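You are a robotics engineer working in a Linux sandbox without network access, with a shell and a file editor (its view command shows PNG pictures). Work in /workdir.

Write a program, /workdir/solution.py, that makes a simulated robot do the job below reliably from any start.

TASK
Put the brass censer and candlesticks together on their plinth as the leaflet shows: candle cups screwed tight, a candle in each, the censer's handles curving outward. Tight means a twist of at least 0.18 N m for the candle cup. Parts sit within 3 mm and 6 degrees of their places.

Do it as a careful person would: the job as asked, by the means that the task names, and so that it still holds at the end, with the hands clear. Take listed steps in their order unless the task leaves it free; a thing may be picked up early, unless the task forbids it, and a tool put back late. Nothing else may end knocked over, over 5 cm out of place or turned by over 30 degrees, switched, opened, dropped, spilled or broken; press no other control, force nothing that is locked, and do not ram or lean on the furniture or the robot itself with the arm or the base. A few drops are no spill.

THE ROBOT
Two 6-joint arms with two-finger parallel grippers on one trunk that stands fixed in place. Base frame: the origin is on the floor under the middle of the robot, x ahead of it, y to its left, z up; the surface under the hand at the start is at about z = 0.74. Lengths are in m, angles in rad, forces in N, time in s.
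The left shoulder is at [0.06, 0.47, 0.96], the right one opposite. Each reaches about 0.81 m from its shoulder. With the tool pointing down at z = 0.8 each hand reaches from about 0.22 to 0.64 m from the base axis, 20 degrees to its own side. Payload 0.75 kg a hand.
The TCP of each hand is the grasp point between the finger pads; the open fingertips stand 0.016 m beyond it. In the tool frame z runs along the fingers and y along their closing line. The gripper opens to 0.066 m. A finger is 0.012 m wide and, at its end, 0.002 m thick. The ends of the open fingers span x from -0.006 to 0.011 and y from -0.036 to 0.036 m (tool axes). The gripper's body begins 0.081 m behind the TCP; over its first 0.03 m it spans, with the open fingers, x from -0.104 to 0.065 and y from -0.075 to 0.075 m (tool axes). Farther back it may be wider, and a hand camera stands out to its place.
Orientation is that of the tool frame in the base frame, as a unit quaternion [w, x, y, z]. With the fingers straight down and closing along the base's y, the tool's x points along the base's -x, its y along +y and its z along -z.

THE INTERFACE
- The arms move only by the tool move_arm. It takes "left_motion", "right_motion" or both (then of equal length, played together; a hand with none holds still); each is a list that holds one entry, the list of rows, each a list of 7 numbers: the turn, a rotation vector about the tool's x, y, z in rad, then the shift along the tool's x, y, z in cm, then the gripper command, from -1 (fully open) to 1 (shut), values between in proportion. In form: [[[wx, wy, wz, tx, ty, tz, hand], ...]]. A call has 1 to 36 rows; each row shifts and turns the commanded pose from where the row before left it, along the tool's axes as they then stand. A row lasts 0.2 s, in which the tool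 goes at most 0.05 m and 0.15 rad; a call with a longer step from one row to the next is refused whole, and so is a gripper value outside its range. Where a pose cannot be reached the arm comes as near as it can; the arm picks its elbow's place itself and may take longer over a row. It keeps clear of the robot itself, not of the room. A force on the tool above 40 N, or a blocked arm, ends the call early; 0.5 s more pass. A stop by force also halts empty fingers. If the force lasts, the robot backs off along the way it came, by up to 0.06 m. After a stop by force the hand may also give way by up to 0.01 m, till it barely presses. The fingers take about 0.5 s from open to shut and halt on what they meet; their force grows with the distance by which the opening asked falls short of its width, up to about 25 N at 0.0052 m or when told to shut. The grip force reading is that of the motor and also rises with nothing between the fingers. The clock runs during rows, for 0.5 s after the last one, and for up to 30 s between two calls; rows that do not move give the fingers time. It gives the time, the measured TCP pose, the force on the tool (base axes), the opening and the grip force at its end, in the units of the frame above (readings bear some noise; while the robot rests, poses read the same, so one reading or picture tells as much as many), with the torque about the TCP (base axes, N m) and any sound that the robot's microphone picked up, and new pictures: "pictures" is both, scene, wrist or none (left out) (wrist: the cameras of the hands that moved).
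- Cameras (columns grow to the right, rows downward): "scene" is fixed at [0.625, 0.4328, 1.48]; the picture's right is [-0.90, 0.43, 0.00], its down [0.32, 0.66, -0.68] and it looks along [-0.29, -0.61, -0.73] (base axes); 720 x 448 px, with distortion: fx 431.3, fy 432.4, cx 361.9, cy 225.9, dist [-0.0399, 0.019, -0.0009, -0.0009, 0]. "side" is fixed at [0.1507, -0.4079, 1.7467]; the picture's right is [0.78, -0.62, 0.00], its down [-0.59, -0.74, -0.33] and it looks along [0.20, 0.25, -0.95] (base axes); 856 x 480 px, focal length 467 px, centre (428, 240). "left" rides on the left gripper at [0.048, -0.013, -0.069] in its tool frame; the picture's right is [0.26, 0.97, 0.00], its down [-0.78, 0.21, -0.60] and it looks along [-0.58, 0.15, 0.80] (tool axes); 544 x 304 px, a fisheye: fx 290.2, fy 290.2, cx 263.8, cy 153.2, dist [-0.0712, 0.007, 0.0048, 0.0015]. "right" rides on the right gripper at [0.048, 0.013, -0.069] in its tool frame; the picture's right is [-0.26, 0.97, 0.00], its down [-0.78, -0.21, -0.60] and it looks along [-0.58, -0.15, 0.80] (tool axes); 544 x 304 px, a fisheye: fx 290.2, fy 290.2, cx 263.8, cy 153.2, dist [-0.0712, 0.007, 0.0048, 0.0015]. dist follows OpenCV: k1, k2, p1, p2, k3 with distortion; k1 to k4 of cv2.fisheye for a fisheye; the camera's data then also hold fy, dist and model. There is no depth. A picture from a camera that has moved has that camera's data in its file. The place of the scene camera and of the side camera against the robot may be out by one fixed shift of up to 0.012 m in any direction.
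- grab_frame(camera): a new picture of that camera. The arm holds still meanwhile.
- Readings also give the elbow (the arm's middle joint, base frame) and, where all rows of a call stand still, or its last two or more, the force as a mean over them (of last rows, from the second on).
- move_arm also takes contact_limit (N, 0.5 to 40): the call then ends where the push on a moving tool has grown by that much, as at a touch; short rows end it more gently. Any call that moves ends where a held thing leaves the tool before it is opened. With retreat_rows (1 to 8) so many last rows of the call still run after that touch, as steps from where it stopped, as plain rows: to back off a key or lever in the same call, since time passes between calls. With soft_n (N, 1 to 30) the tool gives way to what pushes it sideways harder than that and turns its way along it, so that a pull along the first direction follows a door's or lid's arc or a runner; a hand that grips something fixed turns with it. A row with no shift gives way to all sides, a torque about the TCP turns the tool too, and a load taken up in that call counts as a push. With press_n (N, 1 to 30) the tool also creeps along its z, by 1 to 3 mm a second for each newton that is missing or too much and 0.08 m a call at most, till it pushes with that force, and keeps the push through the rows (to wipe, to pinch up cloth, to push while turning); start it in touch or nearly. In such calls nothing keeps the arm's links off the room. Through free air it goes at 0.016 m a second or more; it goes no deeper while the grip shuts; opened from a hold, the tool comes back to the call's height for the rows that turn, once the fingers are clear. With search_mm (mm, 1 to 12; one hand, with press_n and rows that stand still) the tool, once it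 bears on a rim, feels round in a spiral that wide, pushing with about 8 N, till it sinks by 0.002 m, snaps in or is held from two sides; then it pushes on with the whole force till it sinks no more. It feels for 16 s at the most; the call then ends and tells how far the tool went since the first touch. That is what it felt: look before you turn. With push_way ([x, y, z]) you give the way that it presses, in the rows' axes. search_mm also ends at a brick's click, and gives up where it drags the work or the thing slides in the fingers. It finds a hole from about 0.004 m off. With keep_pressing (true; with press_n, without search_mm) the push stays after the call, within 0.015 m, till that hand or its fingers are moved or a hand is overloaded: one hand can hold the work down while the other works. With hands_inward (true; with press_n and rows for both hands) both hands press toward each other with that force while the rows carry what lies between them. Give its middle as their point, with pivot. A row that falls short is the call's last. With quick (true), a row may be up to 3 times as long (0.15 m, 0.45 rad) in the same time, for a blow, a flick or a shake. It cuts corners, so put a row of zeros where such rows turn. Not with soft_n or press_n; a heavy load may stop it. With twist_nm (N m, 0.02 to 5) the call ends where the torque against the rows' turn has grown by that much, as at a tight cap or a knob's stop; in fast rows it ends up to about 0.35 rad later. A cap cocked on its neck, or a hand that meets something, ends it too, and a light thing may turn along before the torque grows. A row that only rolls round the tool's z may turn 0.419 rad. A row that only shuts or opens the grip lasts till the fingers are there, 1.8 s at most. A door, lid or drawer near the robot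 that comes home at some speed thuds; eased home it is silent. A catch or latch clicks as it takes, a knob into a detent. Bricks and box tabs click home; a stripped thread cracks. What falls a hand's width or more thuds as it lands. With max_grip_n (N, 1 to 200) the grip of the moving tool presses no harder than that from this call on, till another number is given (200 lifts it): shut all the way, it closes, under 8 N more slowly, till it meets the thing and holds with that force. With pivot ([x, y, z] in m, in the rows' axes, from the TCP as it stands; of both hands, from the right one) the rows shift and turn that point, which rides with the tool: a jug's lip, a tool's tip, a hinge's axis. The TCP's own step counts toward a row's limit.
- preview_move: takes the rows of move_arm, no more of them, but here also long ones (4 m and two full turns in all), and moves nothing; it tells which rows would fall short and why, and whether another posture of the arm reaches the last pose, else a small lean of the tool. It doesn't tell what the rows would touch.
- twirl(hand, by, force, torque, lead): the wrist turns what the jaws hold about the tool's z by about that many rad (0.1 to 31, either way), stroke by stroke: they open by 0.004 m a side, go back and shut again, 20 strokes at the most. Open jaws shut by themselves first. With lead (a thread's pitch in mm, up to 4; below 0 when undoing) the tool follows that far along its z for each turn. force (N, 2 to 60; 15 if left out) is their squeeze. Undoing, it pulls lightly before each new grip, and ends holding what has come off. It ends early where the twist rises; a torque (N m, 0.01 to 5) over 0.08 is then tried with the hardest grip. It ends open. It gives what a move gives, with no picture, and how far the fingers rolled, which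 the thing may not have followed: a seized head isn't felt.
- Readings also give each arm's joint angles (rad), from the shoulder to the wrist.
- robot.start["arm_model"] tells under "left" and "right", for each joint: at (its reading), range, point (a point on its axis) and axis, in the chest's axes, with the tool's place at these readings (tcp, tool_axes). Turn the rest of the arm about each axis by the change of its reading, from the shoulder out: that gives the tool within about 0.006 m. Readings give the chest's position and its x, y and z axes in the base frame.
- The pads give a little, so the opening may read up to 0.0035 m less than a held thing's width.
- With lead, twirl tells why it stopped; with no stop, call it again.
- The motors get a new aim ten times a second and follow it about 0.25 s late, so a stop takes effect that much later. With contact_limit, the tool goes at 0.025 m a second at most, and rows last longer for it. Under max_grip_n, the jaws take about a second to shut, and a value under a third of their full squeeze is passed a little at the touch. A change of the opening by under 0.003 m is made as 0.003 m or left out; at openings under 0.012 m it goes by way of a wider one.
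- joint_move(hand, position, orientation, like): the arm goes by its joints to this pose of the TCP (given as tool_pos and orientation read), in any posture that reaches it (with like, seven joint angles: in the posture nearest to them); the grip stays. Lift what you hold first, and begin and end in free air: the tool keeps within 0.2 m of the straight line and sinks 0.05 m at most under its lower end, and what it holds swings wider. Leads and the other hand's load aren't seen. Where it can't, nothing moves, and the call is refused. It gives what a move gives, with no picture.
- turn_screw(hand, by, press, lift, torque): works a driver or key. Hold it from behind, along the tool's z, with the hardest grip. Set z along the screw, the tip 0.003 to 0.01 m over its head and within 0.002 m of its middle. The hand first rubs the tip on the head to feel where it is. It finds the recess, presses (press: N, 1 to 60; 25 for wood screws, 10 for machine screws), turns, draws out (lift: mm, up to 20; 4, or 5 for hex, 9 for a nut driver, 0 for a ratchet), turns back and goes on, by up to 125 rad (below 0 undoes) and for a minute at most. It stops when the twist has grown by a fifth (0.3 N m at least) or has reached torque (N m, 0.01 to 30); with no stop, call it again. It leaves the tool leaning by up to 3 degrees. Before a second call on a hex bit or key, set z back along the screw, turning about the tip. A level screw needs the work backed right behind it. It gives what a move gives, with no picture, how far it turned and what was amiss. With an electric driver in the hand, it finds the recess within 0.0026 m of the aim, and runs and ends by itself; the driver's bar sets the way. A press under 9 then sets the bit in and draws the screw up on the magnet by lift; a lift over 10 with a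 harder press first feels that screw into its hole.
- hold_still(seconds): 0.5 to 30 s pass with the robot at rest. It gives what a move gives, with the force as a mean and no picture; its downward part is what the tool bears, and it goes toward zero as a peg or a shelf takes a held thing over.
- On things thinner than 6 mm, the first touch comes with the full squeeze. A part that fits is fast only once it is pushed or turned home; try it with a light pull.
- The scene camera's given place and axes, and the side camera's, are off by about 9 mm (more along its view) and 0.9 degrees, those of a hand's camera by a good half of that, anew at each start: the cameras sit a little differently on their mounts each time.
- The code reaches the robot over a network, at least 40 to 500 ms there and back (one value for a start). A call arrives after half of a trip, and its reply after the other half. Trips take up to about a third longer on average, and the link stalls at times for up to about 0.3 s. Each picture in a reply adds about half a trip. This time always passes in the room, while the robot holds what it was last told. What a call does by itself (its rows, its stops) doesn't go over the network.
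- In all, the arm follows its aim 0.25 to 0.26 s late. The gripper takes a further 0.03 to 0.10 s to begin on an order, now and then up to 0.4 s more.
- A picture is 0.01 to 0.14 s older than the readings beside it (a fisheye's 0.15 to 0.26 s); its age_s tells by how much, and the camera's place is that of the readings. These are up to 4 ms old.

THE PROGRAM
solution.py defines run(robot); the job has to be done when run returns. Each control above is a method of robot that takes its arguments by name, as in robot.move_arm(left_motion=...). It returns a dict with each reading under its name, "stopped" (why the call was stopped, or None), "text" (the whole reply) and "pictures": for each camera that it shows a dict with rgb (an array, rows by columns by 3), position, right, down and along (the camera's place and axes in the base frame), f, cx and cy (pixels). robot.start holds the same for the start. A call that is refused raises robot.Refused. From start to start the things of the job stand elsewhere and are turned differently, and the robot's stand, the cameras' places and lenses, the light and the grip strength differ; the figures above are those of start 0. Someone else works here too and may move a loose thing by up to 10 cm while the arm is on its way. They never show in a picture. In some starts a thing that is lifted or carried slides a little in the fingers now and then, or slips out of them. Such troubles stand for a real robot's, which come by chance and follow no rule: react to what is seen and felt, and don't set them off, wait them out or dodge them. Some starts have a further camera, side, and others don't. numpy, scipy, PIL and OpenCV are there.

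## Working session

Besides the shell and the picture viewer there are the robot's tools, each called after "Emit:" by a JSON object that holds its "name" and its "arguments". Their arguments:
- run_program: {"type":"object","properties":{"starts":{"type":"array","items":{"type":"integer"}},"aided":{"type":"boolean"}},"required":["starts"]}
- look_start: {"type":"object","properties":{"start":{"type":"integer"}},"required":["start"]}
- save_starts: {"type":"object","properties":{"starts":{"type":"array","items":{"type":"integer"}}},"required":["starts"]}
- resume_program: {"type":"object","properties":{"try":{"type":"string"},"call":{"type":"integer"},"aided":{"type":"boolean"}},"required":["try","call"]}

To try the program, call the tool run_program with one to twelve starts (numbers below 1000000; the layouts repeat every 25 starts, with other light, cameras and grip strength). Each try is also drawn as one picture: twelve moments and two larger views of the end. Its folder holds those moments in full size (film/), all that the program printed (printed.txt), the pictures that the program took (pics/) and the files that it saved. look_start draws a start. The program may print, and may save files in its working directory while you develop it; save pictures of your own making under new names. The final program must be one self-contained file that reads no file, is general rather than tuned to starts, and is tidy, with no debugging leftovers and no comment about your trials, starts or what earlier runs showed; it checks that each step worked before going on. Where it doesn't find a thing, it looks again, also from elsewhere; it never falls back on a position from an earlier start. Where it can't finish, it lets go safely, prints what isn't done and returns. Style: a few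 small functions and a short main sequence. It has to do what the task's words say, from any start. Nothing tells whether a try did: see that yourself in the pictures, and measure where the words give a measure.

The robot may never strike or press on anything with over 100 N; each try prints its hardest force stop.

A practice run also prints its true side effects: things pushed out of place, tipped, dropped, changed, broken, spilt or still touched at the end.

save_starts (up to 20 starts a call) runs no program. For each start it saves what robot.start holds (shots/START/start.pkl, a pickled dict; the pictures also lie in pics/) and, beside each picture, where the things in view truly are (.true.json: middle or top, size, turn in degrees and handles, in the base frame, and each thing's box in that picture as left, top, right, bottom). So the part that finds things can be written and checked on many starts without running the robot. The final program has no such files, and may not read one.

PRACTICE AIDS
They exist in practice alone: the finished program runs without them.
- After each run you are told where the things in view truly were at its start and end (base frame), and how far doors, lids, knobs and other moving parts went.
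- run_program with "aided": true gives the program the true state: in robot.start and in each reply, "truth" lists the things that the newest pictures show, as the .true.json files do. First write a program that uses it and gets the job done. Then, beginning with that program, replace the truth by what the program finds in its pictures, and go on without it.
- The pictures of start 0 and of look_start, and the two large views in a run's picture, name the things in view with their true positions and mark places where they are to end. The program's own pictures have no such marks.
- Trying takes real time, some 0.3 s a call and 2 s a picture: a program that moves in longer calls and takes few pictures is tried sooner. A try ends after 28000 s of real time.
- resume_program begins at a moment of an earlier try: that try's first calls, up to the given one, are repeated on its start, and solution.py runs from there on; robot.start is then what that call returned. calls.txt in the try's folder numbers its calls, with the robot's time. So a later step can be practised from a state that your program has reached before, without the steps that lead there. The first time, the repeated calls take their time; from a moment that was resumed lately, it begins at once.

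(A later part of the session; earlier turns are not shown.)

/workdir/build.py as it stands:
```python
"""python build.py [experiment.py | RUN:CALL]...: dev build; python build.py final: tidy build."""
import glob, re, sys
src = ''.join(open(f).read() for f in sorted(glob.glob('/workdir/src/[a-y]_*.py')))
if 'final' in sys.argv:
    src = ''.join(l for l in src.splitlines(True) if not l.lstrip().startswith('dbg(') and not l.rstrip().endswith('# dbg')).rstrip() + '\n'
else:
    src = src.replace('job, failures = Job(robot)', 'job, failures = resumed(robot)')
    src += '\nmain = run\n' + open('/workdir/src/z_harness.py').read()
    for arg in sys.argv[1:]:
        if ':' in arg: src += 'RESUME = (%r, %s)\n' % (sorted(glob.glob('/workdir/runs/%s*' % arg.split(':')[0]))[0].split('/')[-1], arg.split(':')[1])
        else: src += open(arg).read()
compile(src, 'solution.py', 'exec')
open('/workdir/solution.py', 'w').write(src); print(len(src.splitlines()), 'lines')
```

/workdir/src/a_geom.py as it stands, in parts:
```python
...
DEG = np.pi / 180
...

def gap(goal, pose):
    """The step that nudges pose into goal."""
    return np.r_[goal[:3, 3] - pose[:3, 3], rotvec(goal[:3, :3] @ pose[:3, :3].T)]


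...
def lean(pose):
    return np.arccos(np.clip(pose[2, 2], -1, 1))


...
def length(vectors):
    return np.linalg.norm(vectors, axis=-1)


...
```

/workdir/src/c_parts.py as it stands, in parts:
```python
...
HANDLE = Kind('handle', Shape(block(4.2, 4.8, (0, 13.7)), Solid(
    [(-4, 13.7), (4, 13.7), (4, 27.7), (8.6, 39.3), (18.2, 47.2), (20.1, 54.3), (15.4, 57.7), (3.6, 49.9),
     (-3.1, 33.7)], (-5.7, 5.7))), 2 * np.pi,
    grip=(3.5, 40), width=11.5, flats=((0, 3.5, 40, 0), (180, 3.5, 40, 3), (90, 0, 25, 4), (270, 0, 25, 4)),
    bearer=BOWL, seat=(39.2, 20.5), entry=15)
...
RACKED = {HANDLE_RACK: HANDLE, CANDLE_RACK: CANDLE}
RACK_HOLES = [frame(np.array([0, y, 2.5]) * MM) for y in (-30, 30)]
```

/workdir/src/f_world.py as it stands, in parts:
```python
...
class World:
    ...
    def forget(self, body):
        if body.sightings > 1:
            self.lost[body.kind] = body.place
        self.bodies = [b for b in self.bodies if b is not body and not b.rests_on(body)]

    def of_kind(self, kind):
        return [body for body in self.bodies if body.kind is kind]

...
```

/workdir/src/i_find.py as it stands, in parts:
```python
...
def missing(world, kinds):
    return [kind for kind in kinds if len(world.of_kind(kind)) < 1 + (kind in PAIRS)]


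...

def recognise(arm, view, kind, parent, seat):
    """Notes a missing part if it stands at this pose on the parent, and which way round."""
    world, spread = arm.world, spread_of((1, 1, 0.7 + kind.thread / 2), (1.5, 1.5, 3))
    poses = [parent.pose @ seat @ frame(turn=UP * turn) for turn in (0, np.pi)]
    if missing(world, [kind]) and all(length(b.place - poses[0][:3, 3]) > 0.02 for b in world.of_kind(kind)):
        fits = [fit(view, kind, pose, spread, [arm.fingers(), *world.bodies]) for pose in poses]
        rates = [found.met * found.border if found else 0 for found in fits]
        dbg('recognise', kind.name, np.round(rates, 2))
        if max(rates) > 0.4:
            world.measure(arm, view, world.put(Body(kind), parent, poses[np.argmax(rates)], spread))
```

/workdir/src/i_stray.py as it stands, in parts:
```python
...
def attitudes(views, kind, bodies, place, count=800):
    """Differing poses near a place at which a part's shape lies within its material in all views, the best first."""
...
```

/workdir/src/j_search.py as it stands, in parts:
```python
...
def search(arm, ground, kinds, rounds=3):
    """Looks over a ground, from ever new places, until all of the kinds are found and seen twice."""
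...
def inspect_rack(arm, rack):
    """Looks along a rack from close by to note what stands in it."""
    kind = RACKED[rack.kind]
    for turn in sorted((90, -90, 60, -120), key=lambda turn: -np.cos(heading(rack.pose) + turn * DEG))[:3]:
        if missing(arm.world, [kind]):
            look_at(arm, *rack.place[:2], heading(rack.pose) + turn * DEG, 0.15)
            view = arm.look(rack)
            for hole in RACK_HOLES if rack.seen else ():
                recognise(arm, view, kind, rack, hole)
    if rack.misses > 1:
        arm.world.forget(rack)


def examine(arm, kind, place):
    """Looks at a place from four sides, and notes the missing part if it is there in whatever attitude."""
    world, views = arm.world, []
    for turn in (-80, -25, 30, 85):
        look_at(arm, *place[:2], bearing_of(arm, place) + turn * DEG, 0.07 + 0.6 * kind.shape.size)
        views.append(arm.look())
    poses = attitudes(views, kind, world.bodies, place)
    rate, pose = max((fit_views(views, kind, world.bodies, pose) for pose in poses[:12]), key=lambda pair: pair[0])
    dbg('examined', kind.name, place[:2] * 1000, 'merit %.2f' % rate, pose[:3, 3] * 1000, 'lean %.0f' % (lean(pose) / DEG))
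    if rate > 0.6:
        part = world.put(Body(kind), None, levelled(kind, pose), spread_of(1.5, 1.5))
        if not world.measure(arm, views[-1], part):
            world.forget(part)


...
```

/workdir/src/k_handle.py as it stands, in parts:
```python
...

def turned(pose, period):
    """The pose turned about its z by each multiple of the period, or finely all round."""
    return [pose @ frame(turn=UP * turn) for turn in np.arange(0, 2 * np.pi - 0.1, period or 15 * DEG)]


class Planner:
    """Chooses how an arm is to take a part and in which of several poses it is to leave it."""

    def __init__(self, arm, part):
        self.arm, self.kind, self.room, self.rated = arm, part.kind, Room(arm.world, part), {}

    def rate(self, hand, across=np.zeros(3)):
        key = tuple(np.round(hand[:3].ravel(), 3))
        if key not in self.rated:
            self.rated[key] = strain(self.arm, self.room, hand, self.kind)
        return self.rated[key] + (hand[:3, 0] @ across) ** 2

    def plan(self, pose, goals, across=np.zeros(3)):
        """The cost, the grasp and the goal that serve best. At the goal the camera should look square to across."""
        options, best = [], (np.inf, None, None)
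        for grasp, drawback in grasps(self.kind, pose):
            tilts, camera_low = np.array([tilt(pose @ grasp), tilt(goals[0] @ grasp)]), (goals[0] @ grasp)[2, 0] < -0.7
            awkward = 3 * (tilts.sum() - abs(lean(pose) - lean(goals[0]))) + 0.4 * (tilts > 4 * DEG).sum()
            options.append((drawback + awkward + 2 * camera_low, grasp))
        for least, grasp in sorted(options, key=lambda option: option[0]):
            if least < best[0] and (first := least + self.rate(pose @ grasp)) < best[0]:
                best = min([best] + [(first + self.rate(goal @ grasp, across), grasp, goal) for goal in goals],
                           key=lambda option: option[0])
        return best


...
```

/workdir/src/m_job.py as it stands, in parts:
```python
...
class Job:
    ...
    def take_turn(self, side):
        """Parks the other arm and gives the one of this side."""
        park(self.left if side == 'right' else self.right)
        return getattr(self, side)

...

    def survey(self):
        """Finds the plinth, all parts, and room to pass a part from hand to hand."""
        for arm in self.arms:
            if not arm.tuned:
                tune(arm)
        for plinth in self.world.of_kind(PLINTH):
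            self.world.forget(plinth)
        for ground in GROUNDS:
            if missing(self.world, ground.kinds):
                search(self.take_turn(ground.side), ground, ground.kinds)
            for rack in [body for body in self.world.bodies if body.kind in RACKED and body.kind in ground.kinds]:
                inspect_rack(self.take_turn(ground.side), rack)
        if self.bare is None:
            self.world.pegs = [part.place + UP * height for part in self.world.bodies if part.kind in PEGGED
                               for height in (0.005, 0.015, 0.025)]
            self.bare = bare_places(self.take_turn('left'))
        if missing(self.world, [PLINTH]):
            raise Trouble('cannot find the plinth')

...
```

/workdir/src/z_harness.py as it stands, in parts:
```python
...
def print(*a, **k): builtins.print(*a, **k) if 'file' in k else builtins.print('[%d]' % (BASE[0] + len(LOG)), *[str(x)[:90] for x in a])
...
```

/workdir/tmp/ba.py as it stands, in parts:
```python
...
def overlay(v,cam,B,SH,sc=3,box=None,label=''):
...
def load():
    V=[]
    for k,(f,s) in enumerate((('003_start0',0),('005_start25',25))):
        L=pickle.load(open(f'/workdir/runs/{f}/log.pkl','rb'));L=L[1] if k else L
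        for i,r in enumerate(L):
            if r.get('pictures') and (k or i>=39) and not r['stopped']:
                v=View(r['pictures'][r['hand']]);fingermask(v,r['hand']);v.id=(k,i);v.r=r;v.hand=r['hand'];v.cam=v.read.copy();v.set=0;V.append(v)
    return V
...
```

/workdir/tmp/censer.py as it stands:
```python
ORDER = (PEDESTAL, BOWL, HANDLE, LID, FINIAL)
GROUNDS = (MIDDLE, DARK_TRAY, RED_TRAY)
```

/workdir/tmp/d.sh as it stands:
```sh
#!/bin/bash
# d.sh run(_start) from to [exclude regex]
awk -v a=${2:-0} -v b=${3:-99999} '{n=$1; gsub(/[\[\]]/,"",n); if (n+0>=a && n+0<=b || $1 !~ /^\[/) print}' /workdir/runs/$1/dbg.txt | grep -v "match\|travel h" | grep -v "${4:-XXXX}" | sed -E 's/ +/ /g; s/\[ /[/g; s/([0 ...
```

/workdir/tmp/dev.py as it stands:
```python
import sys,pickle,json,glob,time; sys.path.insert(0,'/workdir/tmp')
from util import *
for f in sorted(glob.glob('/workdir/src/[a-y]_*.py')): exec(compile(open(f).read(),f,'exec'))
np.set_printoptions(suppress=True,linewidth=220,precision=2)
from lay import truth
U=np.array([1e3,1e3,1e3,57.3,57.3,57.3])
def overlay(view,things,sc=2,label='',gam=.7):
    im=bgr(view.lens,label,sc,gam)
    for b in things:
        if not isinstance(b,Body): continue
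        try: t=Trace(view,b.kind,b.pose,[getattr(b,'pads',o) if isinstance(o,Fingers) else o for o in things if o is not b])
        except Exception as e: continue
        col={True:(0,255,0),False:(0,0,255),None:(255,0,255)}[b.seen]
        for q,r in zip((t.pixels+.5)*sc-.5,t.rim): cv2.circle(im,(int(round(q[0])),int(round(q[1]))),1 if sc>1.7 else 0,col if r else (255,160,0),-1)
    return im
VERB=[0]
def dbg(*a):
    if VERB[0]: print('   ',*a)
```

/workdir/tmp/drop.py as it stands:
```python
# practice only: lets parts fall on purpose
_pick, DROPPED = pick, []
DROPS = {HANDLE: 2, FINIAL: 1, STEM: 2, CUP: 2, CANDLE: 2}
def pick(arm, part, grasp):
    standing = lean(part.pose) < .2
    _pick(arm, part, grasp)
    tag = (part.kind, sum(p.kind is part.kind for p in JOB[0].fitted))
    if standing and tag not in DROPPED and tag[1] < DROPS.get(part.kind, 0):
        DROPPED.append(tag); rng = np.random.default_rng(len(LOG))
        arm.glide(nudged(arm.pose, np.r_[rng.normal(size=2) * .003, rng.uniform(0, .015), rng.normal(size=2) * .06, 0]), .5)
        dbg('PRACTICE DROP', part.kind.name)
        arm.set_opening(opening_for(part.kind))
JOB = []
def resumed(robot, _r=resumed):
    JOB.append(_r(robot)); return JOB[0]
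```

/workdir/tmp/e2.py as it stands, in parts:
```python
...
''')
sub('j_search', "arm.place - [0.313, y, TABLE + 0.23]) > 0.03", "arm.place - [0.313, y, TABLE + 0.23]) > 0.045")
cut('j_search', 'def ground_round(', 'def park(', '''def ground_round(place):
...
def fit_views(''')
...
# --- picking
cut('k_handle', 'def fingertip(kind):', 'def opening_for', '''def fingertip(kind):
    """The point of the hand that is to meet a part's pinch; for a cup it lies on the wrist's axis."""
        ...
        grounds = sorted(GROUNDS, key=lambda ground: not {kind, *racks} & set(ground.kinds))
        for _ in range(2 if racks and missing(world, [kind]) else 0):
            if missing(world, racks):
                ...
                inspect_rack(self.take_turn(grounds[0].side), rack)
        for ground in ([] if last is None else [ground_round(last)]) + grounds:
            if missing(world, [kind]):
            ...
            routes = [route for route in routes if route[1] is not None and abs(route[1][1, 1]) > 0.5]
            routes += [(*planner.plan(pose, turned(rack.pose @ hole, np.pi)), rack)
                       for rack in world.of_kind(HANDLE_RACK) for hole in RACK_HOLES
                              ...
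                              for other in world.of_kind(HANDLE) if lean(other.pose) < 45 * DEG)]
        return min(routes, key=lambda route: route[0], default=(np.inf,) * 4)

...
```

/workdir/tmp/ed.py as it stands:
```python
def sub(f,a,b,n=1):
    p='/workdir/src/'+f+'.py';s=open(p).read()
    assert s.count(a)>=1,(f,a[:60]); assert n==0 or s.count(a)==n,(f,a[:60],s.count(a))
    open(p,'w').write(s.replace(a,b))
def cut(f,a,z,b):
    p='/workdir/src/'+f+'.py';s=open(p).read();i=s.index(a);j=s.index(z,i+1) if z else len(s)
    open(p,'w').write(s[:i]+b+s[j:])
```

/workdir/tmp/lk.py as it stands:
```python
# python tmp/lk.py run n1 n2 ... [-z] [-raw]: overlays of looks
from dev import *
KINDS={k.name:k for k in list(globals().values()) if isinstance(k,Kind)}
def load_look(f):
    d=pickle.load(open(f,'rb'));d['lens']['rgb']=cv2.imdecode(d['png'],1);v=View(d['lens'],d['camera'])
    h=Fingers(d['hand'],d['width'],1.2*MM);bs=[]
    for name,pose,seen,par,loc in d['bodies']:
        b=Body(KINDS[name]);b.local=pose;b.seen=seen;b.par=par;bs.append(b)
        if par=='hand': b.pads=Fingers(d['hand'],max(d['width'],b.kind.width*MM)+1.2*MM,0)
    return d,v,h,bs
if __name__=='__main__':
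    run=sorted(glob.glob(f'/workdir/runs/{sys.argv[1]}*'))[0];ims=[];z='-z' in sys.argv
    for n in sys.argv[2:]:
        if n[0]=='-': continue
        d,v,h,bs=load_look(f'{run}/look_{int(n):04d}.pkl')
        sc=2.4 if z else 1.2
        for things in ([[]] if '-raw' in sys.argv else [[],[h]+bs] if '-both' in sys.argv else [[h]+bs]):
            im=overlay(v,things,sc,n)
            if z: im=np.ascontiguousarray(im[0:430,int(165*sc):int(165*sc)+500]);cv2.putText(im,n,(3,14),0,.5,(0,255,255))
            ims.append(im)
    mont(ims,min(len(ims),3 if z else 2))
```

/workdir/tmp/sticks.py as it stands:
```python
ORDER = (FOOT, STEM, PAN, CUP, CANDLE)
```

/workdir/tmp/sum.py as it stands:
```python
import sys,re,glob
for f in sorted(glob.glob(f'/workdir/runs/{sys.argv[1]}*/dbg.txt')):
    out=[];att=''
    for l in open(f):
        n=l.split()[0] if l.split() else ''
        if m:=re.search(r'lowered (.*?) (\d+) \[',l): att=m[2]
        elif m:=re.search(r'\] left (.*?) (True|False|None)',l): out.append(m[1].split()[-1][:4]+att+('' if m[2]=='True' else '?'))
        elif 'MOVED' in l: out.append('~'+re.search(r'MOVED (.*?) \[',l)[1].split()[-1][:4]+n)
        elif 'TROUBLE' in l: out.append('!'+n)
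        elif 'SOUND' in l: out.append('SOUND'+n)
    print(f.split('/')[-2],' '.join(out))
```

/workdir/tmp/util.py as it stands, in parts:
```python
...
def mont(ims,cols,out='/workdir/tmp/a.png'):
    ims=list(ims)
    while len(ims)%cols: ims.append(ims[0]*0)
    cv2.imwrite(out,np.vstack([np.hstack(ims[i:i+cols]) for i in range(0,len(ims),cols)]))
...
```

View /workdir/tmp/a.png

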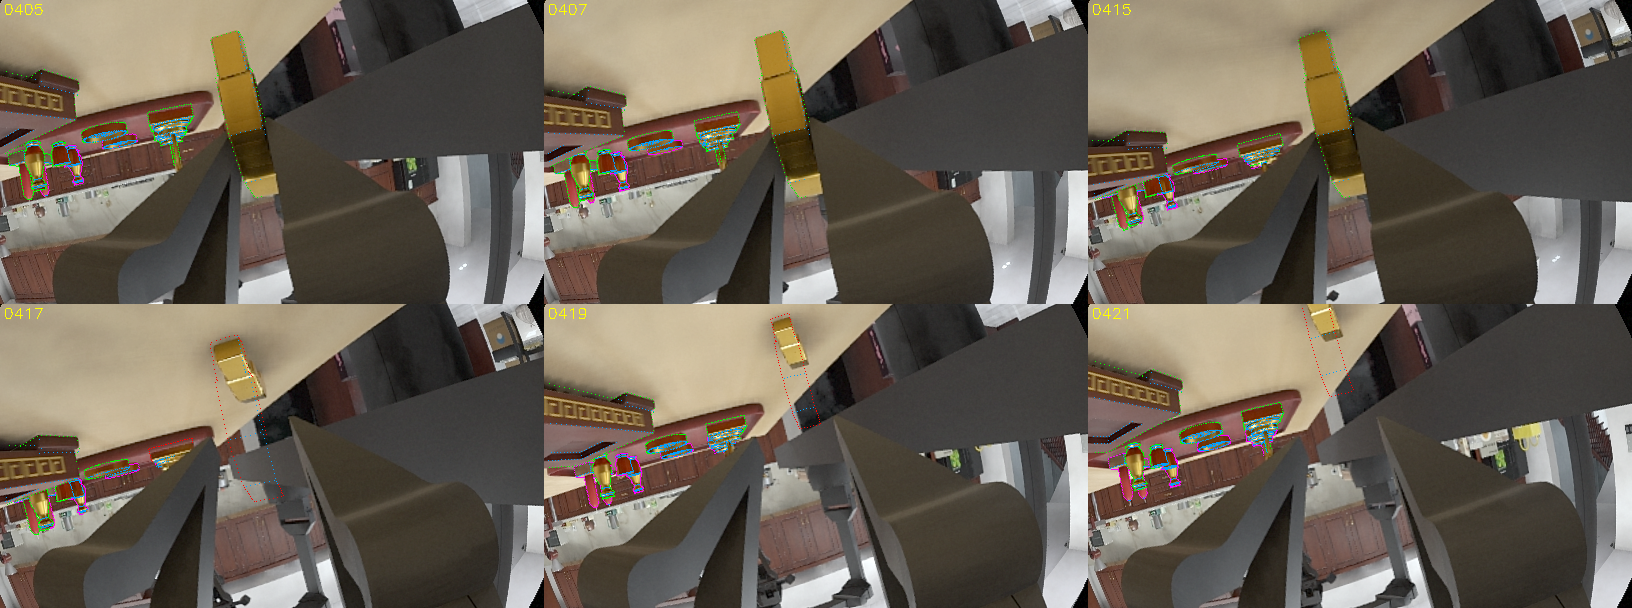

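```bash
cd /workdir/tmp && grep -h examined ../runs/022*/dbg.txt; cat > e5.py <<'E'
from ed import *
sub('k_handle', '(goals[0] @ grasp)[2, 0] < -0.7', '(goals[0] @ grasp)[2, 0] < -0.55')
sub('k_handle', '2 * camera_low', '7 * camera_low')
sub('i_find', 'def recognise(arm, view, kind, parent, seat):', 'def recognise(arm, view, kind, parent, seat, least=0.4):')
sub('i_find', 'if max(rates) > 0.4:', 'if max(rates) > least:')
sub('j_search', 'recognise(arm, view, kind, rack, hole)', 'recognise(arm, view, kind, rack, hole, 0.6 if kind is HANDLE else 0.4)')
sub('j_search', 'def examine(', '''def free_holes(world, kind):
    """The racks, and the poses of the holes in them, that could take a part of this kind."""
    standing = [part for part in world.of_kind(kind) if lean(part.pose) < 30 * DEG]
    return [(rack, rack.pose @ hole) for rack in world.bodies if RACKED.get(rack.kind) is kind for hole in RACK_HOLES
            if all(length(part.place - (rack.pose @ hole)[:3, 3]) > 0.01 for part in standing)]


def examine(''')
sub('j_search', '''    poses = attitudes(views, kind, world.bodies, place)
    rate, pose = max((fit_views(views, kind, world.bodies, pose) for pose in poses[:12]), key=lambda pair: pair[0])
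''', '''    poses = attitudes(views, kind, world.bodies, place)[:12]
    poses += [pose for _, hole in free_holes(world, kind) for pose in turned(hole, np.pi)]
    rate, pose = max((fit_views(views, kind, world.bodies, pose) for pose in poses), key=lambda pair: pair[0])
''')
sub('j_search', "'merit %.2f' % rate", "'merit %d' % (100 * rate)")
s=open('/workdir/src/k_handle.py').read();i=s.index('def turned(');j=s.index('class Planner');t=s[i:j]
open('/workdir/src/k_handle.py','w').write(s[:i]+s[j:])
sub('a_geom','def gap(goal, pose):',t+'def gap(goal, pose):')
cut('m_job', '        for _ in range(2 if racks', '        for ground in ([] if last', '''        for rack in [body for body in world.bodies if body.kind in racks and body.misses]:
            world.forget(rack)
        if missing(world, racks):
            self.survey_ground(grounds[0], racks)
''')
sub('m_job', '''            if missing(self.world, ground.kinds):
                search(self.take_turn(ground.side), ground, ground.kinds)
            for rack in [body for body in self.world.bodies if body.kind in RACKED and body.kind in ground.kinds]:
                inspect_rack(self.take_turn(ground.side), rack)
''', '''            self.survey_ground(ground, ground.kinds)
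''')
sub('m_job', '    def survey(self):', '''    def survey_ground(self, ground, kinds):
        if missing(self.world, kinds):
            search(self.take_turn(ground.side), ground, kinds)
        for rack in [body for body in self.world.bodies if body.kind in RACKED and body.kind in kinds]:
            inspect_rack(self.take_turn(ground.side), rack)

    def survey(self):''')
cut('m_job', '            routes += [(*planner.plan(pose, turned(rack', '        return min(routes', '''            routes += [(*planner.plan(pose, turned(hole, np.pi)), rack) for rack, hole in free_holes(world, kind)]
''')
E
python e5.py; cd ..; python build.py tmp/drop.py tmp/censer.py; cd tmp; export OMP_NUM_THREADS=1 OPENBLAS_NUM_THREADS=1; timeout 550 python feas.py handle 1 3
```

```text
[290] examined handle [ 415.72 -491.41] merit 0.69 [ 405.94 -466.52  765.25] lean 91
1984 lines
104 ndle/n 12(40,61cR)>1+5(33,39) | ndle/s 23>4+12(41,47R) | ndle/n 13(41,61cR)>1+4(25,47R) | ndle/s 23>10+12(41,47R) 23s
107 ndle/n 26>13+5(33,40) | ndle/s 30>6+28 | ndle/n 21>13+4(25,47R) | ndle/s 22>11+12(41,47R) 22s
111 ndle/n 18(23,79)>1+5(25,48R) | ndle/s 50>16+22 | ndle/n 17(24,79)>1+4(25,47R) | ndle/s 24>4+13(41,47R) 21s
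114 ndle/n 24>3+4(33,39R) | ndle/s 27>4+21 | ndle/n 21>3+4(25,47R) | ndle/s 23>4+13(41,47R) 23s
```

Emit:
{"name": "run_program", "arguments": {"starts": [5,12], "aided": true}}

```text
start 5: the program ran to its end; ended at 1099 s after 610 calls; force stops 0; side effects: none; picture: runs/023_start5/film.png
truly, at the start (base frame, m): rosewood plinth middle [0.404, -0.206, 0.753], turned -57.0 degrees; candlestick foot middle [0.275, 0.165, 0.796], turned -90.0 degrees; candlestick stem middle [0.45, 0.19, 0.772], turned -90.0 degrees; drip pan middle [0.358, 0.165, 0.75], turned -90.0 degrees; red candle middle [0.498, 0.14, 0.777], turned -90.0 degrees; candlestick foot middle [0.275, 0.055, 0.796], turned -90.0 degrees; candlestick stem middle [0.45, 0.03, 0.772], turned -90.0 degrees; drip pan middle [0.358, 0.055, 0.75], turned -90.0 degrees; red candle middle [0.498, 0.08, 0.777], turned -90.0 degrees; censer pedestal middle [0.28, -0.455, 0.767], turned -90.0 degrees; censer bowl middle [0.35, -0.55, 0.769], turned -90.0 degrees; censer handle middle [0.37, -0.448, 0.776], turned -90.0 degrees; censer handle middle [0.43, -0.448, 0.776], turned -90.0 degrees; censer lid middle [0.456, -0.598, 0.765], turned 119.0 degrees; lotus bud finial middle [0.272, -0.609, 0.76], turned 63.0 degrees; candle cup middle [0.435, 0.135, 0.758], turned -90.0 degrees
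truly, at the end (base frame, m): rosewood plinth middle [0.404, -0.206, 0.753], turned -57.0 degrees; candlestick foot middle [0.275, 0.165, 0.796], turned -90.0 degrees; candlestick stem middle [0.45, 0.19, 0.772], turned -90.0 degrees; drip pan middle [0.358, 0.165, 0.75], turned -90.0 degrees; red candle middle [0.498, 0.14, 0.777], turned -90.0 degrees; candlestick foot middle [0.275, 0.055, 0.796], turned -90.0 degrees; candlestick stem middle [0.45, 0.03, 0.772], turned -90.0 degrees; drip pan middle [0.358, 0.055, 0.75], turned -90.0 degrees; red candle middle [0.498, 0.08, 0.777], turned -90.0 degrees; censer pedestal middle [0.403, -0.206, 0.783], turned -57.0 degrees; censer bowl middle [0.403, -0.206, 0.819], turned -56.0 degrees; censer handle middle [0.376, -0.167, 0.844], turned 124.0 degrees; censer handle middle [0.43, -0.246, 0.844], turned -56.0 degrees; censer lid middle [0.403, -0.206, 0.859], turned -178.0 degrees; lotus bud finial middle [0.403, -0.207, 0.885], turned 4.0 degrees; candle cup middle [0.435, 0.135, 0.758], turned -90.0 degrees
[229] the handle has left the fingers
[355] the handle has left the fingers
[534] the finial has left the fingers
[610] real 998 s, cpu 58 s, calls 610

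start 12: the program ran to its end; ended at 1455 s after 756 calls; force stops 0; side effects: none; picture: runs/023_start12/film.png
truly, at the start (base frame, m): rosewood plinth middle [0.478, -0.213, 0.753], turned -71.0 degrees; candlestick foot middle [0.326, 0.186, 0.796], turned -93.0 degrees; candlestick stem middle [0.502, 0.2, 0.772], turned -93.0 degrees; drip pan middle [0.409, 0.181, 0.75], turned -93.0 degrees; red candle middle [0.547, 0.148, 0.777], turned -93.0 degrees; candlestick foot middle [0.32, 0.076, 0.796], turned -93.0 degrees; candlestick stem middle [0.493, 0.041, 0.772], turned -93.0 degrees; drip pan middle [0.403, 0.071, 0.75], turned -93.0 degrees; red candle middle [0.544, 0.088, 0.777], turned -93.0 degrees; censer pedestal middle [0.315, -0.516, 0.767], turned 174.0 degrees; censer bowl middle [0.394, -0.618, 0.769], turned -166.0 degrees; censer handle middle [0.415, -0.467, 0.776], turned -85.0 degrees; censer handle middle [0.475, -0.462, 0.776], turned -85.0 degrees; censer lid middle [0.525, -0.486, 0.765], turned 178.0 degrees; lotus bud finial middle [0.518, -0.621, 0.76], turned 14.0 degrees; candle cup middle [0.484, 0.146, 0.758], turned -93.0 degrees
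truly, at the end (base frame, m): rosewood plinth middle [0.477, -0.214, 0.753], turned -71.0 degrees; candlestick foot middle [0.326, 0.186, 0.796], turned -93.0 degrees; candlestick stem middle [0.502, 0.2, 0.772], turned -93.0 degrees; drip pan middle [0.409, 0.181, 0.75], turned -93.0 degrees; red candle middle [0.547, 0.148, 0.777], turned -93.0 degrees; candlestick foot middle [0.32, 0.076, 0.796], turned -93.0 degrees; candlestick stem middle [0.493, 0.041, 0.772], turned -93.0 degrees; drip pan middle [0.403, 0.071, 0.75], turned -93.0 degrees; red candle middle [0.544, 0.088, 0.777], turned -93.0 degrees; censer pedestal middle [0.477, -0.214, 0.783], turned -71.0 degrees; censer bowl middle [0.477, -0.214, 0.819], turned -74.0 degrees; censer handle middle [0.464, -0.168, 0.844], turned 106.0 degrees; censer handle middle [0.489, -0.261, 0.844], turned -74.0 degrees; censer lid middle [0.476, -0.215, 0.859], turned -149.0 degrees; lotus bud finial middle [0.476, -0.216, 0.885], turned 50.0 degrees; candle cup middle [0.484, 0.146, 0.758], turned -93.0 degrees
[342] the handle has left the fingers
[426] the handle has left the fingers
[671] the finial has left the fingers
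[756] real 1315 s, cpu 52 s, calls 756
```

```bash
cd /workdir; for r in 023_start5 023_start12; do echo $r; tmp/d.sh $r 200 999 "down\|line\|look\|state\|closed\|pick off\|DROP\|TROUBLE" | grep -v "lowered.* [1-9] \[" ; done; python tmp/sum.py 023; python build.py tmp/drop.py tmp/sticks.py
```

```text
023_start5
[208] lowered bowl 0 [-1.4 -0.1 0.9 0.3 0.0 -0.1]
[212] left bowl True [-1.3 -0.2 0.7] 0.4
[212] plan handle cost 2.0 1 0 bowl
[227] in hand True [0.1 -0.1 -0.2 0.1 0.3 -0.4 ] 11.0
[250] examined handle [397.6 -473.9] merit 75 [390.3 -448.1 766.3] lean 92
[250] near right handle cost 1.9 (23, 3, array([0.3, -0.5, 0.7]))
[267] in hand True [0.1 -0.0 -0.2 -0.6 0.1 -0.2] 10.8
[283] lowered handle 0 [-3.3 1.7 -0.9 -1.0 0.6 -0.0]
[287] plan handle cost 5.5 31 40 bowl
[304] in hand True [-0.8 -0.3 0.9 0.4 -0.1 -0.0] 10.9
[333] lowered handle 0 [-3.3 -0.1 -2.1 -0.0 0.6 -0.1]
[337] left handle True [-2.9 1.1 -2.2] 1.9
[337] plan handle cost 0.9 1 0 bowl
[353] in hand True [0.3 0.7 -0.5 -0.9 0.0 0.7] 11.0
[376] examined handle [420.0 -481.0] merit 71 [445.0 -470.9 747.9] lean 92
[376] near right handle cost 12.7 (3, 3, array([0.3, -0.5, 0.7]))
[394] in hand True [-1.2 -0.1 -1.5 0.8 -1.3 -0.9] 10.9
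[411] lowered handle 0 [-8.0 2.2 -0.6 1.4 1.5 -0.2]
[415] plan handle cost 1.6 23 70 bowl
[438] in hand True [0.2 0.2 0.4 -2.1 1.2 0.6] 10.9
[465] lowered handle 0 [0.1 0.4 0.6 0.3 -0.0 0.2]
[471] left handle None [0.3 -0.1 1.0] 1.2
[471] plan lid cost 0.1 0 0 bowl
[486] in hand True [0.0 -0.1 -0.7 0.9 0.1 -0.0] 5.0
[508] lowered lid 0 [-0.9 0.6 0.2 0.0 -0.3 0.2]
[512] left lid True [-0.9 0.2 0.1] 0.0
[512] plan finial cost 0.4 0 0 lid
[532] in hand True [-0.9 0.3 -0.8 -1.8 0.3 0.2] 19.0
[555] examined finial [304.7 -586.3 ] merit 61 [309.5 -600.7 753.4] lean 94
[555] plan finial cost 3.7 22 80 lid
[571] in hand True [1.4 0.1 -1.2 0.2 3.6 0.8] 19.2
[589] lowered finial 0 [-0.5 0.2 2.2 -0.8 -0.3 0.2]
[593] left finial True [-0.1 -0.1 1.9] 3.3
023_start12
[268] left pedestal True [1.2 -0.0 -1.8] 0.5
[268] plan bowl cost 0.0 0 0 pedestal
[285] in hand True [0.0 -0.3 0.0 0.3 -0.0 -0.0] 53.6
[304] lowered bowl 0 [1.9 0.5 12.9 0.0 -0.4 -0.2]
[325] left bowl True [-1.3 -1.0 0.9] 0.2
[325] plan handle cost 1.4 0 0 bowl
[340] in hand True [0. -1.0 0.0 1.4 0.0 0.6] 11.2
[363] examined handle [420.0 -482.0] merit 68 [411.0 -456.8 765.7] lean 92
[363] plan handle cost 6.6 44 48 bowl
[378] in hand True [0.1 -0.6 -0.0 0.9 0.8 0.4] 10.9
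[405] lowered handle 0 [-1.2 1.3 -0.9 0.2 0.4 -0.2]
[409] left handle True [-0.6 1.0 -0.4] 0.5
[409] plan handle cost 0.8 1 0 bowl
[424] in hand True [-0.0 -0.0 0.2 0.0 0.0 0.3] 11.2
[447] examined handle [477.1 -476.1] merit 72 [462.0 -454.1 765.9 ] lean 92
[447] near right handle cost 13.0 (2, 17, array([0.2, -0.1, 0.7]))
[462] in hand True [0.7 0.6 -2.3 1.6 1.3 0.3] 10.9
[479] lowered handle 0 [-1.5 -1.0 -0.1 -0.8 0.7 0.3]
[483] plan handle cost 4.7 26 48 handle rack
[500] in hand True [0.7 1.6 0.8 -1.9 2.2 -0.7] 10.9
[518] lowered handle 0 [0.3 0.0 12.0 -0.6 0.7 -0.6]
[538] plan handle cost 0.7 1 0 bowl
[557] in hand True [-0.0 0.5 -0.2 -0.5 0.2 -0.5] 11.2
[577] lowered handle 0 [-0.5 -0.5 11.3 -0.1 0.3 0.4]
[615] left handle True [-1. -1.0 0.5] 0.5
[615] plan lid cost 0.1 0 1 bowl
[630] in hand True [-0.3 -0.3 -0.5 1.6 -0.3 -0.0] 5.3
[650] lowered lid 0 [-1.0 0.0 0.2 -0.4 1.2 0.2]
[654] left lid True [-1.3 -0.3 0.5] 1.0
[654] plan finial cost 0.3 0 0 lid
[669] stays finial [-1.9 1.3 4.5 -1.0 -2.3 -0.0] 22 77 75
[669] in hand True [0.1 0.0 -0.1 -0.1 0.0 -0. ] 19.2
[692] examined finial [506.0 -613.8] merit 78 [502. -615.7 743.5] lean 0
[692] plan finial cost 0.3 0 0 lid
[712] in hand True [-1.4 0.0 -0.0 0.2 -0.0 -0.0] 18.9
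[734] lowered finial 0 [-1.1 -0.9 1.4 -0.7 0.9 0.0]
[740] left finial None [-1.9 -0.6 1.4] 2.4
023_start12 pede8 bowl1 ![342] hand0 ![426] hand2 lid0 ![671] fini0?
023_start5 pede0 bowl0 ![229] hand0 ![355] hand0? lid0 ![534] fini0
1983 lines
```

Emit:
{"name": "run_program", "arguments": {"starts": [5,12], "aided": true}}

```text
start 5: the program ran to its end; ended at 3359 s after 1744 calls; force stops 0; side effects: none; picture: runs/024_start5/film.png
truly, at the start (base frame, m): rosewood plinth middle [0.404, -0.206, 0.753], turned -57.0 degrees; candlestick foot middle [0.275, 0.165, 0.796], turned -90.0 degrees; candlestick stem middle [0.45, 0.19, 0.772], turned -90.0 degrees; drip pan middle [0.358, 0.165, 0.75], turned -90.0 degrees; red candle middle [0.498, 0.14, 0.777], turned -90.0 degrees; candlestick foot middle [0.275, 0.055, 0.796], turned -90.0 degrees; candlestick stem middle [0.45, 0.03, 0.772], turned -90.0 degrees; drip pan middle [0.358, 0.055, 0.75], turned -90.0 degrees; red candle middle [0.498, 0.08, 0.777], turned -90.0 degrees; censer pedestal middle [0.28, -0.455, 0.767], turned -90.0 degrees; censer bowl middle [0.35, -0.55, 0.769], turned -90.0 degrees; censer handle middle [0.37, -0.448, 0.776], turned -90.0 degrees; censer handle middle [0.43, -0.448, 0.776], turned -90.0 degrees; censer lid middle [0.456, -0.598, 0.765], turned 119.0 degrees; lotus bud finial middle [0.272, -0.609, 0.76], turned 63.0 degrees; candle cup middle [0.435, 0.135, 0.758], turned -90.0 degrees
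truly, at the end (base frame, m): rosewood plinth middle [0.403, -0.206, 0.753], turned -57.0 degrees; candlestick foot middle [0.464, -0.3, 0.812], turned -147.0 degrees; candlestick stem middle [0.465, 0.131, 0.757], turned 28.0 degrees; drip pan middle [0.367, 0.143, 0.75], turned -90.0 degrees; red candle middle [0.506, 0.116, 0.777], turned -90.0 degrees; candlestick foot middle [0.342, -0.112, 0.812], turned -147.0 degrees; candlestick stem middle [0.341, -0.112, 0.815], turned 145.0 degrees; drip pan middle [0.366, 0.033, 0.75], turned -90.0 degrees; red candle middle [0.506, 0.056, 0.777], turned -90.0 degrees; censer pedestal middle [0.28, -0.455, 0.767], turned -90.0 degrees; censer bowl middle [0.35, -0.55, 0.769], turned -90.0 degrees; censer handle middle [0.37, -0.448, 0.776], turned -90.0 degrees; censer handle middle [0.43, -0.448, 0.776], turned -90.0 degrees; censer lid middle [0.456, -0.598, 0.765], turned 119.0 degrees; lotus bud finial middle [0.272, -0.609, 0.76], turned 63.0 degrees; candle cup middle [0.442, 0.111, 0.758], turned -98.0 degrees
[281] the stem has left the fingers
[585] the stem does not go in
[632] the stem is not between the fingers
[929] the stem has left the fingers
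[983] the stem is not between the fingers
[1360] cannot find the stem
[1740] cannot find the stem
[1744] Not done: stem, drip pan, candle cup, candle
[1744] real 2805 s, cpu 297 s, calls 1744

start 12: the program ran to its end; ended at 2472 s after 1119 calls; force stops 0; side effects: none; picture: runs/024_start12/film.png
truly, at the start (base frame, m): rosewood plinth middle [0.478, -0.213, 0.753], turned -71.0 degrees; candlestick foot middle [0.326, 0.186, 0.796], turned -93.0 degrees; candlestick stem middle [0.502, 0.2, 0.772], turned -93.0 degrees; drip pan middle [0.409, 0.181, 0.75], turned -93.0 degrees; red candle middle [0.547, 0.148, 0.777], turned -93.0 degrees; candlestick foot middle [0.32, 0.076, 0.796], turned -93.0 degrees; candlestick stem middle [0.493, 0.041, 0.772], turned -93.0 degrees; drip pan middle [0.403, 0.071, 0.75], turned -93.0 degrees; red candle middle [0.544, 0.088, 0.777], turned -93.0 degrees; censer pedestal middle [0.315, -0.516, 0.767], turned 174.0 degrees; censer bowl middle [0.394, -0.618, 0.769], turned -166.0 degrees; censer handle middle [0.415, -0.467, 0.776], turned -85.0 degrees; censer handle middle [0.475, -0.462, 0.776], turned -85.0 degrees; censer lid middle [0.525, -0.486, 0.765], turned 178.0 degrees; lotus bud finial middle [0.518, -0.621, 0.76], turned 14.0 degrees; candle cup middle [0.484, 0.146, 0.758], turned -93.0 degrees
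truly, at the end (base frame, m): rosewood plinth middle [0.478, -0.213, 0.753], turned -71.0 degrees; candlestick foot middle [0.514, -0.32, 0.812], turned -161.0 degrees; candlestick stem middle [0.513, 0.163, 0.757], turned -168.0 degrees; drip pan middle [0.409, 0.181, 0.75], turned -93.0 degrees; red candle middle [0.547, 0.148, 0.777], turned -93.0 degrees; candlestick foot middle [0.442, -0.107, 0.812], turned -161.0 degrees; candlestick stem middle [0.442, -0.107, 0.815], turned -80.0 degrees; drip pan middle [0.403, 0.071, 0.75], turned -93.0 degrees; red candle middle [0.544, 0.088, 0.777], turned -93.0 degrees; censer pedestal middle [0.315, -0.516, 0.767], turned 174.0 degrees; censer bowl middle [0.394, -0.618, 0.769], turned -166.0 degrees; censer handle middle [0.415, -0.467, 0.776], turned -85.0 degrees; censer handle middle [0.475, -0.462, 0.776], turned -85.0 degrees; censer lid middle [0.525, -0.486, 0.765], turned 178.0 degrees; lotus bud finial middle [0.518, -0.621, 0.76], turned 14.0 degrees; candle cup middle [0.484, 0.146, 0.758], turned -95.0 degrees
[323] the stem has left the fingers
[522] the stem has left the fingers
[700] cannot find the stem
[914] cannot find the stem
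[1113] cannot find the stem
[1117] Not done: stem, drip pan, candle cup, candle
[1117] real 1813 s, cpu 156 s, calls 1117
```

```bash
cd /workdir && tmp/d.sh 024_start5 280 1010 "down\|line\|look\|state\|pick off\|DROP" | cut -c1-110; echo; tmp/d.sh 024_start12 320 700 "down\|line\|look\|state\|pick off\|DROP" | cut -c1-110
```

```text
[281] TROUBLE the stem has left the fingers
[302] examined stem [483.5 -5.2] merit 67 [466.4 18.0 754.4] lean 78
[302] near left stem cost 1.6 (12, 11, array([0.3, 0.0, 0.7]))
[314] closed 25.3 32.7
[317] in hand True [-0.0 0.1 0.9 0.0 -1.8 0.3] 25.3
[335] lowered stem 0 [1.3 0. 1.2 0.4 0.3 0.0]
[339] plan stem cost 1.5 37 55 candlestick foot
[356] closed 25.4 33.3
[359] in hand True [0.3 0.2 -0.6 -0.2 0.7 -0.4] 25.4
[383] lowered stem 0 [0.2 1.3 66.9 0.5 0.0 0.1]
[396] lowered stem 1 [-0.2 0.5 67.1 0.3 0.0 0.0]
[410] lowered stem 2 [-0.1 -0.6 66.9 0.8 -0.2 -0.1]
[426] lowered stem 3 [-0.7 0.5 66.9 0.6 0.5 0.1]
[441] lowered stem 4 [0.4 -0.4 67.1 0.4 -0.2 0.2]
[456] lowered stem 5 [1.5 -0.0 68.0 0.8 0.0 -0.0]
[471] lowered stem 6 [-0.6 0.2 76.8 -0.1 0.0 -0.0]
[489] lowered stem 7 [-0.8 0.1 67.5 0.2 -0.3 0. ]
[507] lowered stem 8 [-0.5 -0.1 67.0 0.3 0.1 -0.0]
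[519] lowered stem 9 [-1.3 1.2 78.2 -0.0 0.1 -0.2]
[534] lowered stem 10 [0.4 -0.8 67.1 0.6 -0.0 -0.0]
[553] lowered stem 11 [0.4 1.9 67.7 0.3 -0.3 -0.1 ]
[568] lowered stem 12 [-1.9 0.2 78.4 0.1 0.1 -0.0]
[584] lowered stem 13 [1.3 -0.1 66.9 0.5 0.1 0.1 ]
[585] TROUBLE the stem does not go in
[599] lowered stem 0 [-0.5 -7.6 11.5 -1.4 1.5 -0.3]
[605] plan stem cost 1.5 35 56 candlestick foot
[614] ASTRAY [-5.4 68.6 -21.2 -8.1 -29.2 35.5]
[622] ASTRAY [0. 27.7 61.7 -28.8 -65.0 61.5]
[625] ASTRAY [-2. 27.3 58.5 -28.9 -65.6 55.7]
[630] ASTRAY [1.1 25.5 58.3 -28.8 -64.0 60.5]
[632] closed 0.0 25.9
[632] TROUBLE the stem is not between the fingers
[657] examined stem [300.6 46.7] merit 60 [319.5 41.7 757.4 ] lean 90
[657] plan stem cost 1.5 36 56 candlestick foot
[678] closed 25.4 32.6
[681] in hand True [0.4 0.4 -0.1 -0.1 0.1 -0.3] 25.4
[705] lowered stem 0 [-1.0 0.2 66.9 0.4 -0.8 0.0]
[721] lowered stem 1 [-0.1 -0.5 66.9 0.6 -0.2 -0.1]
[740] lowered stem 2 [-0.5 -0.4 67.0 0.8 -0.2 -0.1]
[754] lowered stem 3 [0.0 -0.4 67.0 0.3 -0.0 0.1]
[774] lowered stem 4 [-0.7 0.1 66.9 0.8 0.1 -0.4]
[794] lowered stem 5 [1.1 0.7 37.8 0.2 0.1 -0.1]
[809] lowered stem 6 [-0.6 0.1 67.1 0.1 0.0 -0.1]
[820] lowered stem 7 [0.0 0.0 66.8 0.3 -0.4 -0.0]
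[837] lowered stem 8 [1.4 0.8 66.7 0.1 0.2 -0.3]
[854] lowered stem 9 [-0.8 0.0 66.9 0.6 -0.2 -0.3]
[866] lowered stem 10 [1.5 -2.3 77.8 0.1 1.1 -0.0]
[903] lowered stem 11 [-0.3 0.0 1.3 0.1 0.2 -0.3]
[907] left stem True [-0.1 -0.1 1.1] 0.4
[907] near left stem cost 0.1 (0, 0, array([0.2, 0.0, 0.7]))
[924] closed 25.3 32.7
[927] in hand True [-0.3 0.0 -0.1 -0.0 0.0 0. ] 25.3
[929] TROUBLE the stem has left the fingers
[950] examined stem [476.9 148.0] merit 60 [458.8 171.1 756.7] lean 91
[950] near left stem cost 12.9 (0, 11, array([0.3, 0.0, 0.7]))
[983] closed 0.0 25.0
[983] TROUBLE the stem is not between the fingers
[1005] examined stem [483.5 115.5] merit 57 [468.4 147.3 759.6] lean 92

[321] in hand True [0.3 0.0 -0.0 -0.3 -0.2 0.4] 27.3
[323] TROUBLE the stem has left the fingers
[344] examined stem [489.6 42.3] merit 73 [475.6 43.6 748.4] lean 0
[344] near left stem cost 2.7 (14, 14, array([0.2, -0.0, 0.7]))
[357] closed 27.3 25.1
[360] in hand True [-0.0 0.0 -0.0 -0.3 -0.2 0.3] 27.3
[377] lowered stem 0 [-2.5 2.6 -0.3 0.6 0.2 -0.0]
[381] plan stem cost 0.2 0 0 candlestick foot
[398] closed 27.3 25.1
[401] in hand True [0.7 0.2 0.1 -0.3 0.4 0. ] 27.3
[428] lowered stem 0 [1.2 1.3 67.4 -0.5 0.3 -0.0]
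[438] lowered stem 1 [-1.0 0.2 77.1 -0.8 0.4 0.4]
[494] lowered stem 2 [-0.0 0.0 0.7 -0.0 -0.1 -0.1]
[498] left stem True [0.1 -0.1 0.9] 0.3
[498] near left stem cost 0.1 (0, 0, array([0.2, -0.0, 0.7]))
[517] closed 25.5 25.4
[520] in hand True [-0.8 0.1 -0.7 0.0 -0.1 -0.0] 25.5
[522] TROUBLE the stem has left the fingers
[543] examined stem [501.3 167.8] merit 57 [488.6 193.7 760.6 ] lean 93
[564] examined stem [499.7 169.7] merit 57 [489.4 193.6 757.3] lean 91
[589] examined stem [505.8 163.2] merit 57 [489.5 193.7 756.8] lean 91
[610] examined stem [502.5 172.8] merit 59 [489.5 193.8 757.1] lean 91
[633] ANCHOR REFUSED it found no way there; nothing moved
[640] examined stem [204.2 131.8] merit 6 [240.7 117.2 769.7] lean 89
[675] ASTRAY [93.5 -149.9 105.7 -13.6 42.7 -811.6]
[677] ASTRAY [93.5 -133.4 105.7 -13.8 28.9 -788.6]
[680] ASTRAY [-134.0 -315.4 188.9 -6. 122.6 -1976.7]
[682] ASTRAY [-133.4 -294.6 194.5 -2.2 101.9 -1956.6]
[685] ASTRAY [-489.3 -220.0 144.8 4.4 81.5 -3215.5]
[688] ASTRAY [-530.3 -197.7 151.2 12.3 61.4 -2901.4]
[689] examined stem [181.0 -515.4] merit 8 [154.2 -518.6 753.6] lean 98
[700] TROUBLE cannot find the stem
```

```bash
cd /workdir/tmp && cat > ov.py <<'E'
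from lk import *
ims=[]
for a in sys.argv[1:]:
  r,ns=a.split(':');run=sorted(glob.glob(f'/workdir/runs/{r}*'))[0];fs=sorted(glob.glob(run+'/look_*.pkl'))
  for n in ns.split(','):
    f=[f for f in fs if int(f[-8:-4])<=int(n)][-1];d,v,h,bs=load_look(f);ims.append(overlay(v,[h]+bs,.9,f[-8:-4]))
mont(ims,3)
E
python ov.py 024_start5:356,383,599,614,630,950,965,975,982; python - <<'E'
import pickle
s,L=pickle.load(open('/workdir/runs/024_start5/log.pkl','rb'))
print([ (i,len(L[i][2].get('truth') or [])) for i in range(378,386)]);print([t for t in L[382][2]['truth'] if 'stem' in str(t)][:1])
E
```

```text
[(378, 16), (379, 16), (380, 16), (381, 16), (382, 16), (383, 16), (384, 16), (385, 16)]
[{'name': 'candlestick stem', 'centre': [0.449, 0.191, 0.772], 'size': [0.028, 0.028, 0.056], 'yaw': -90.0, 'tilt': 0, 'foot_top_z': [0.744, 0.8]}]
```

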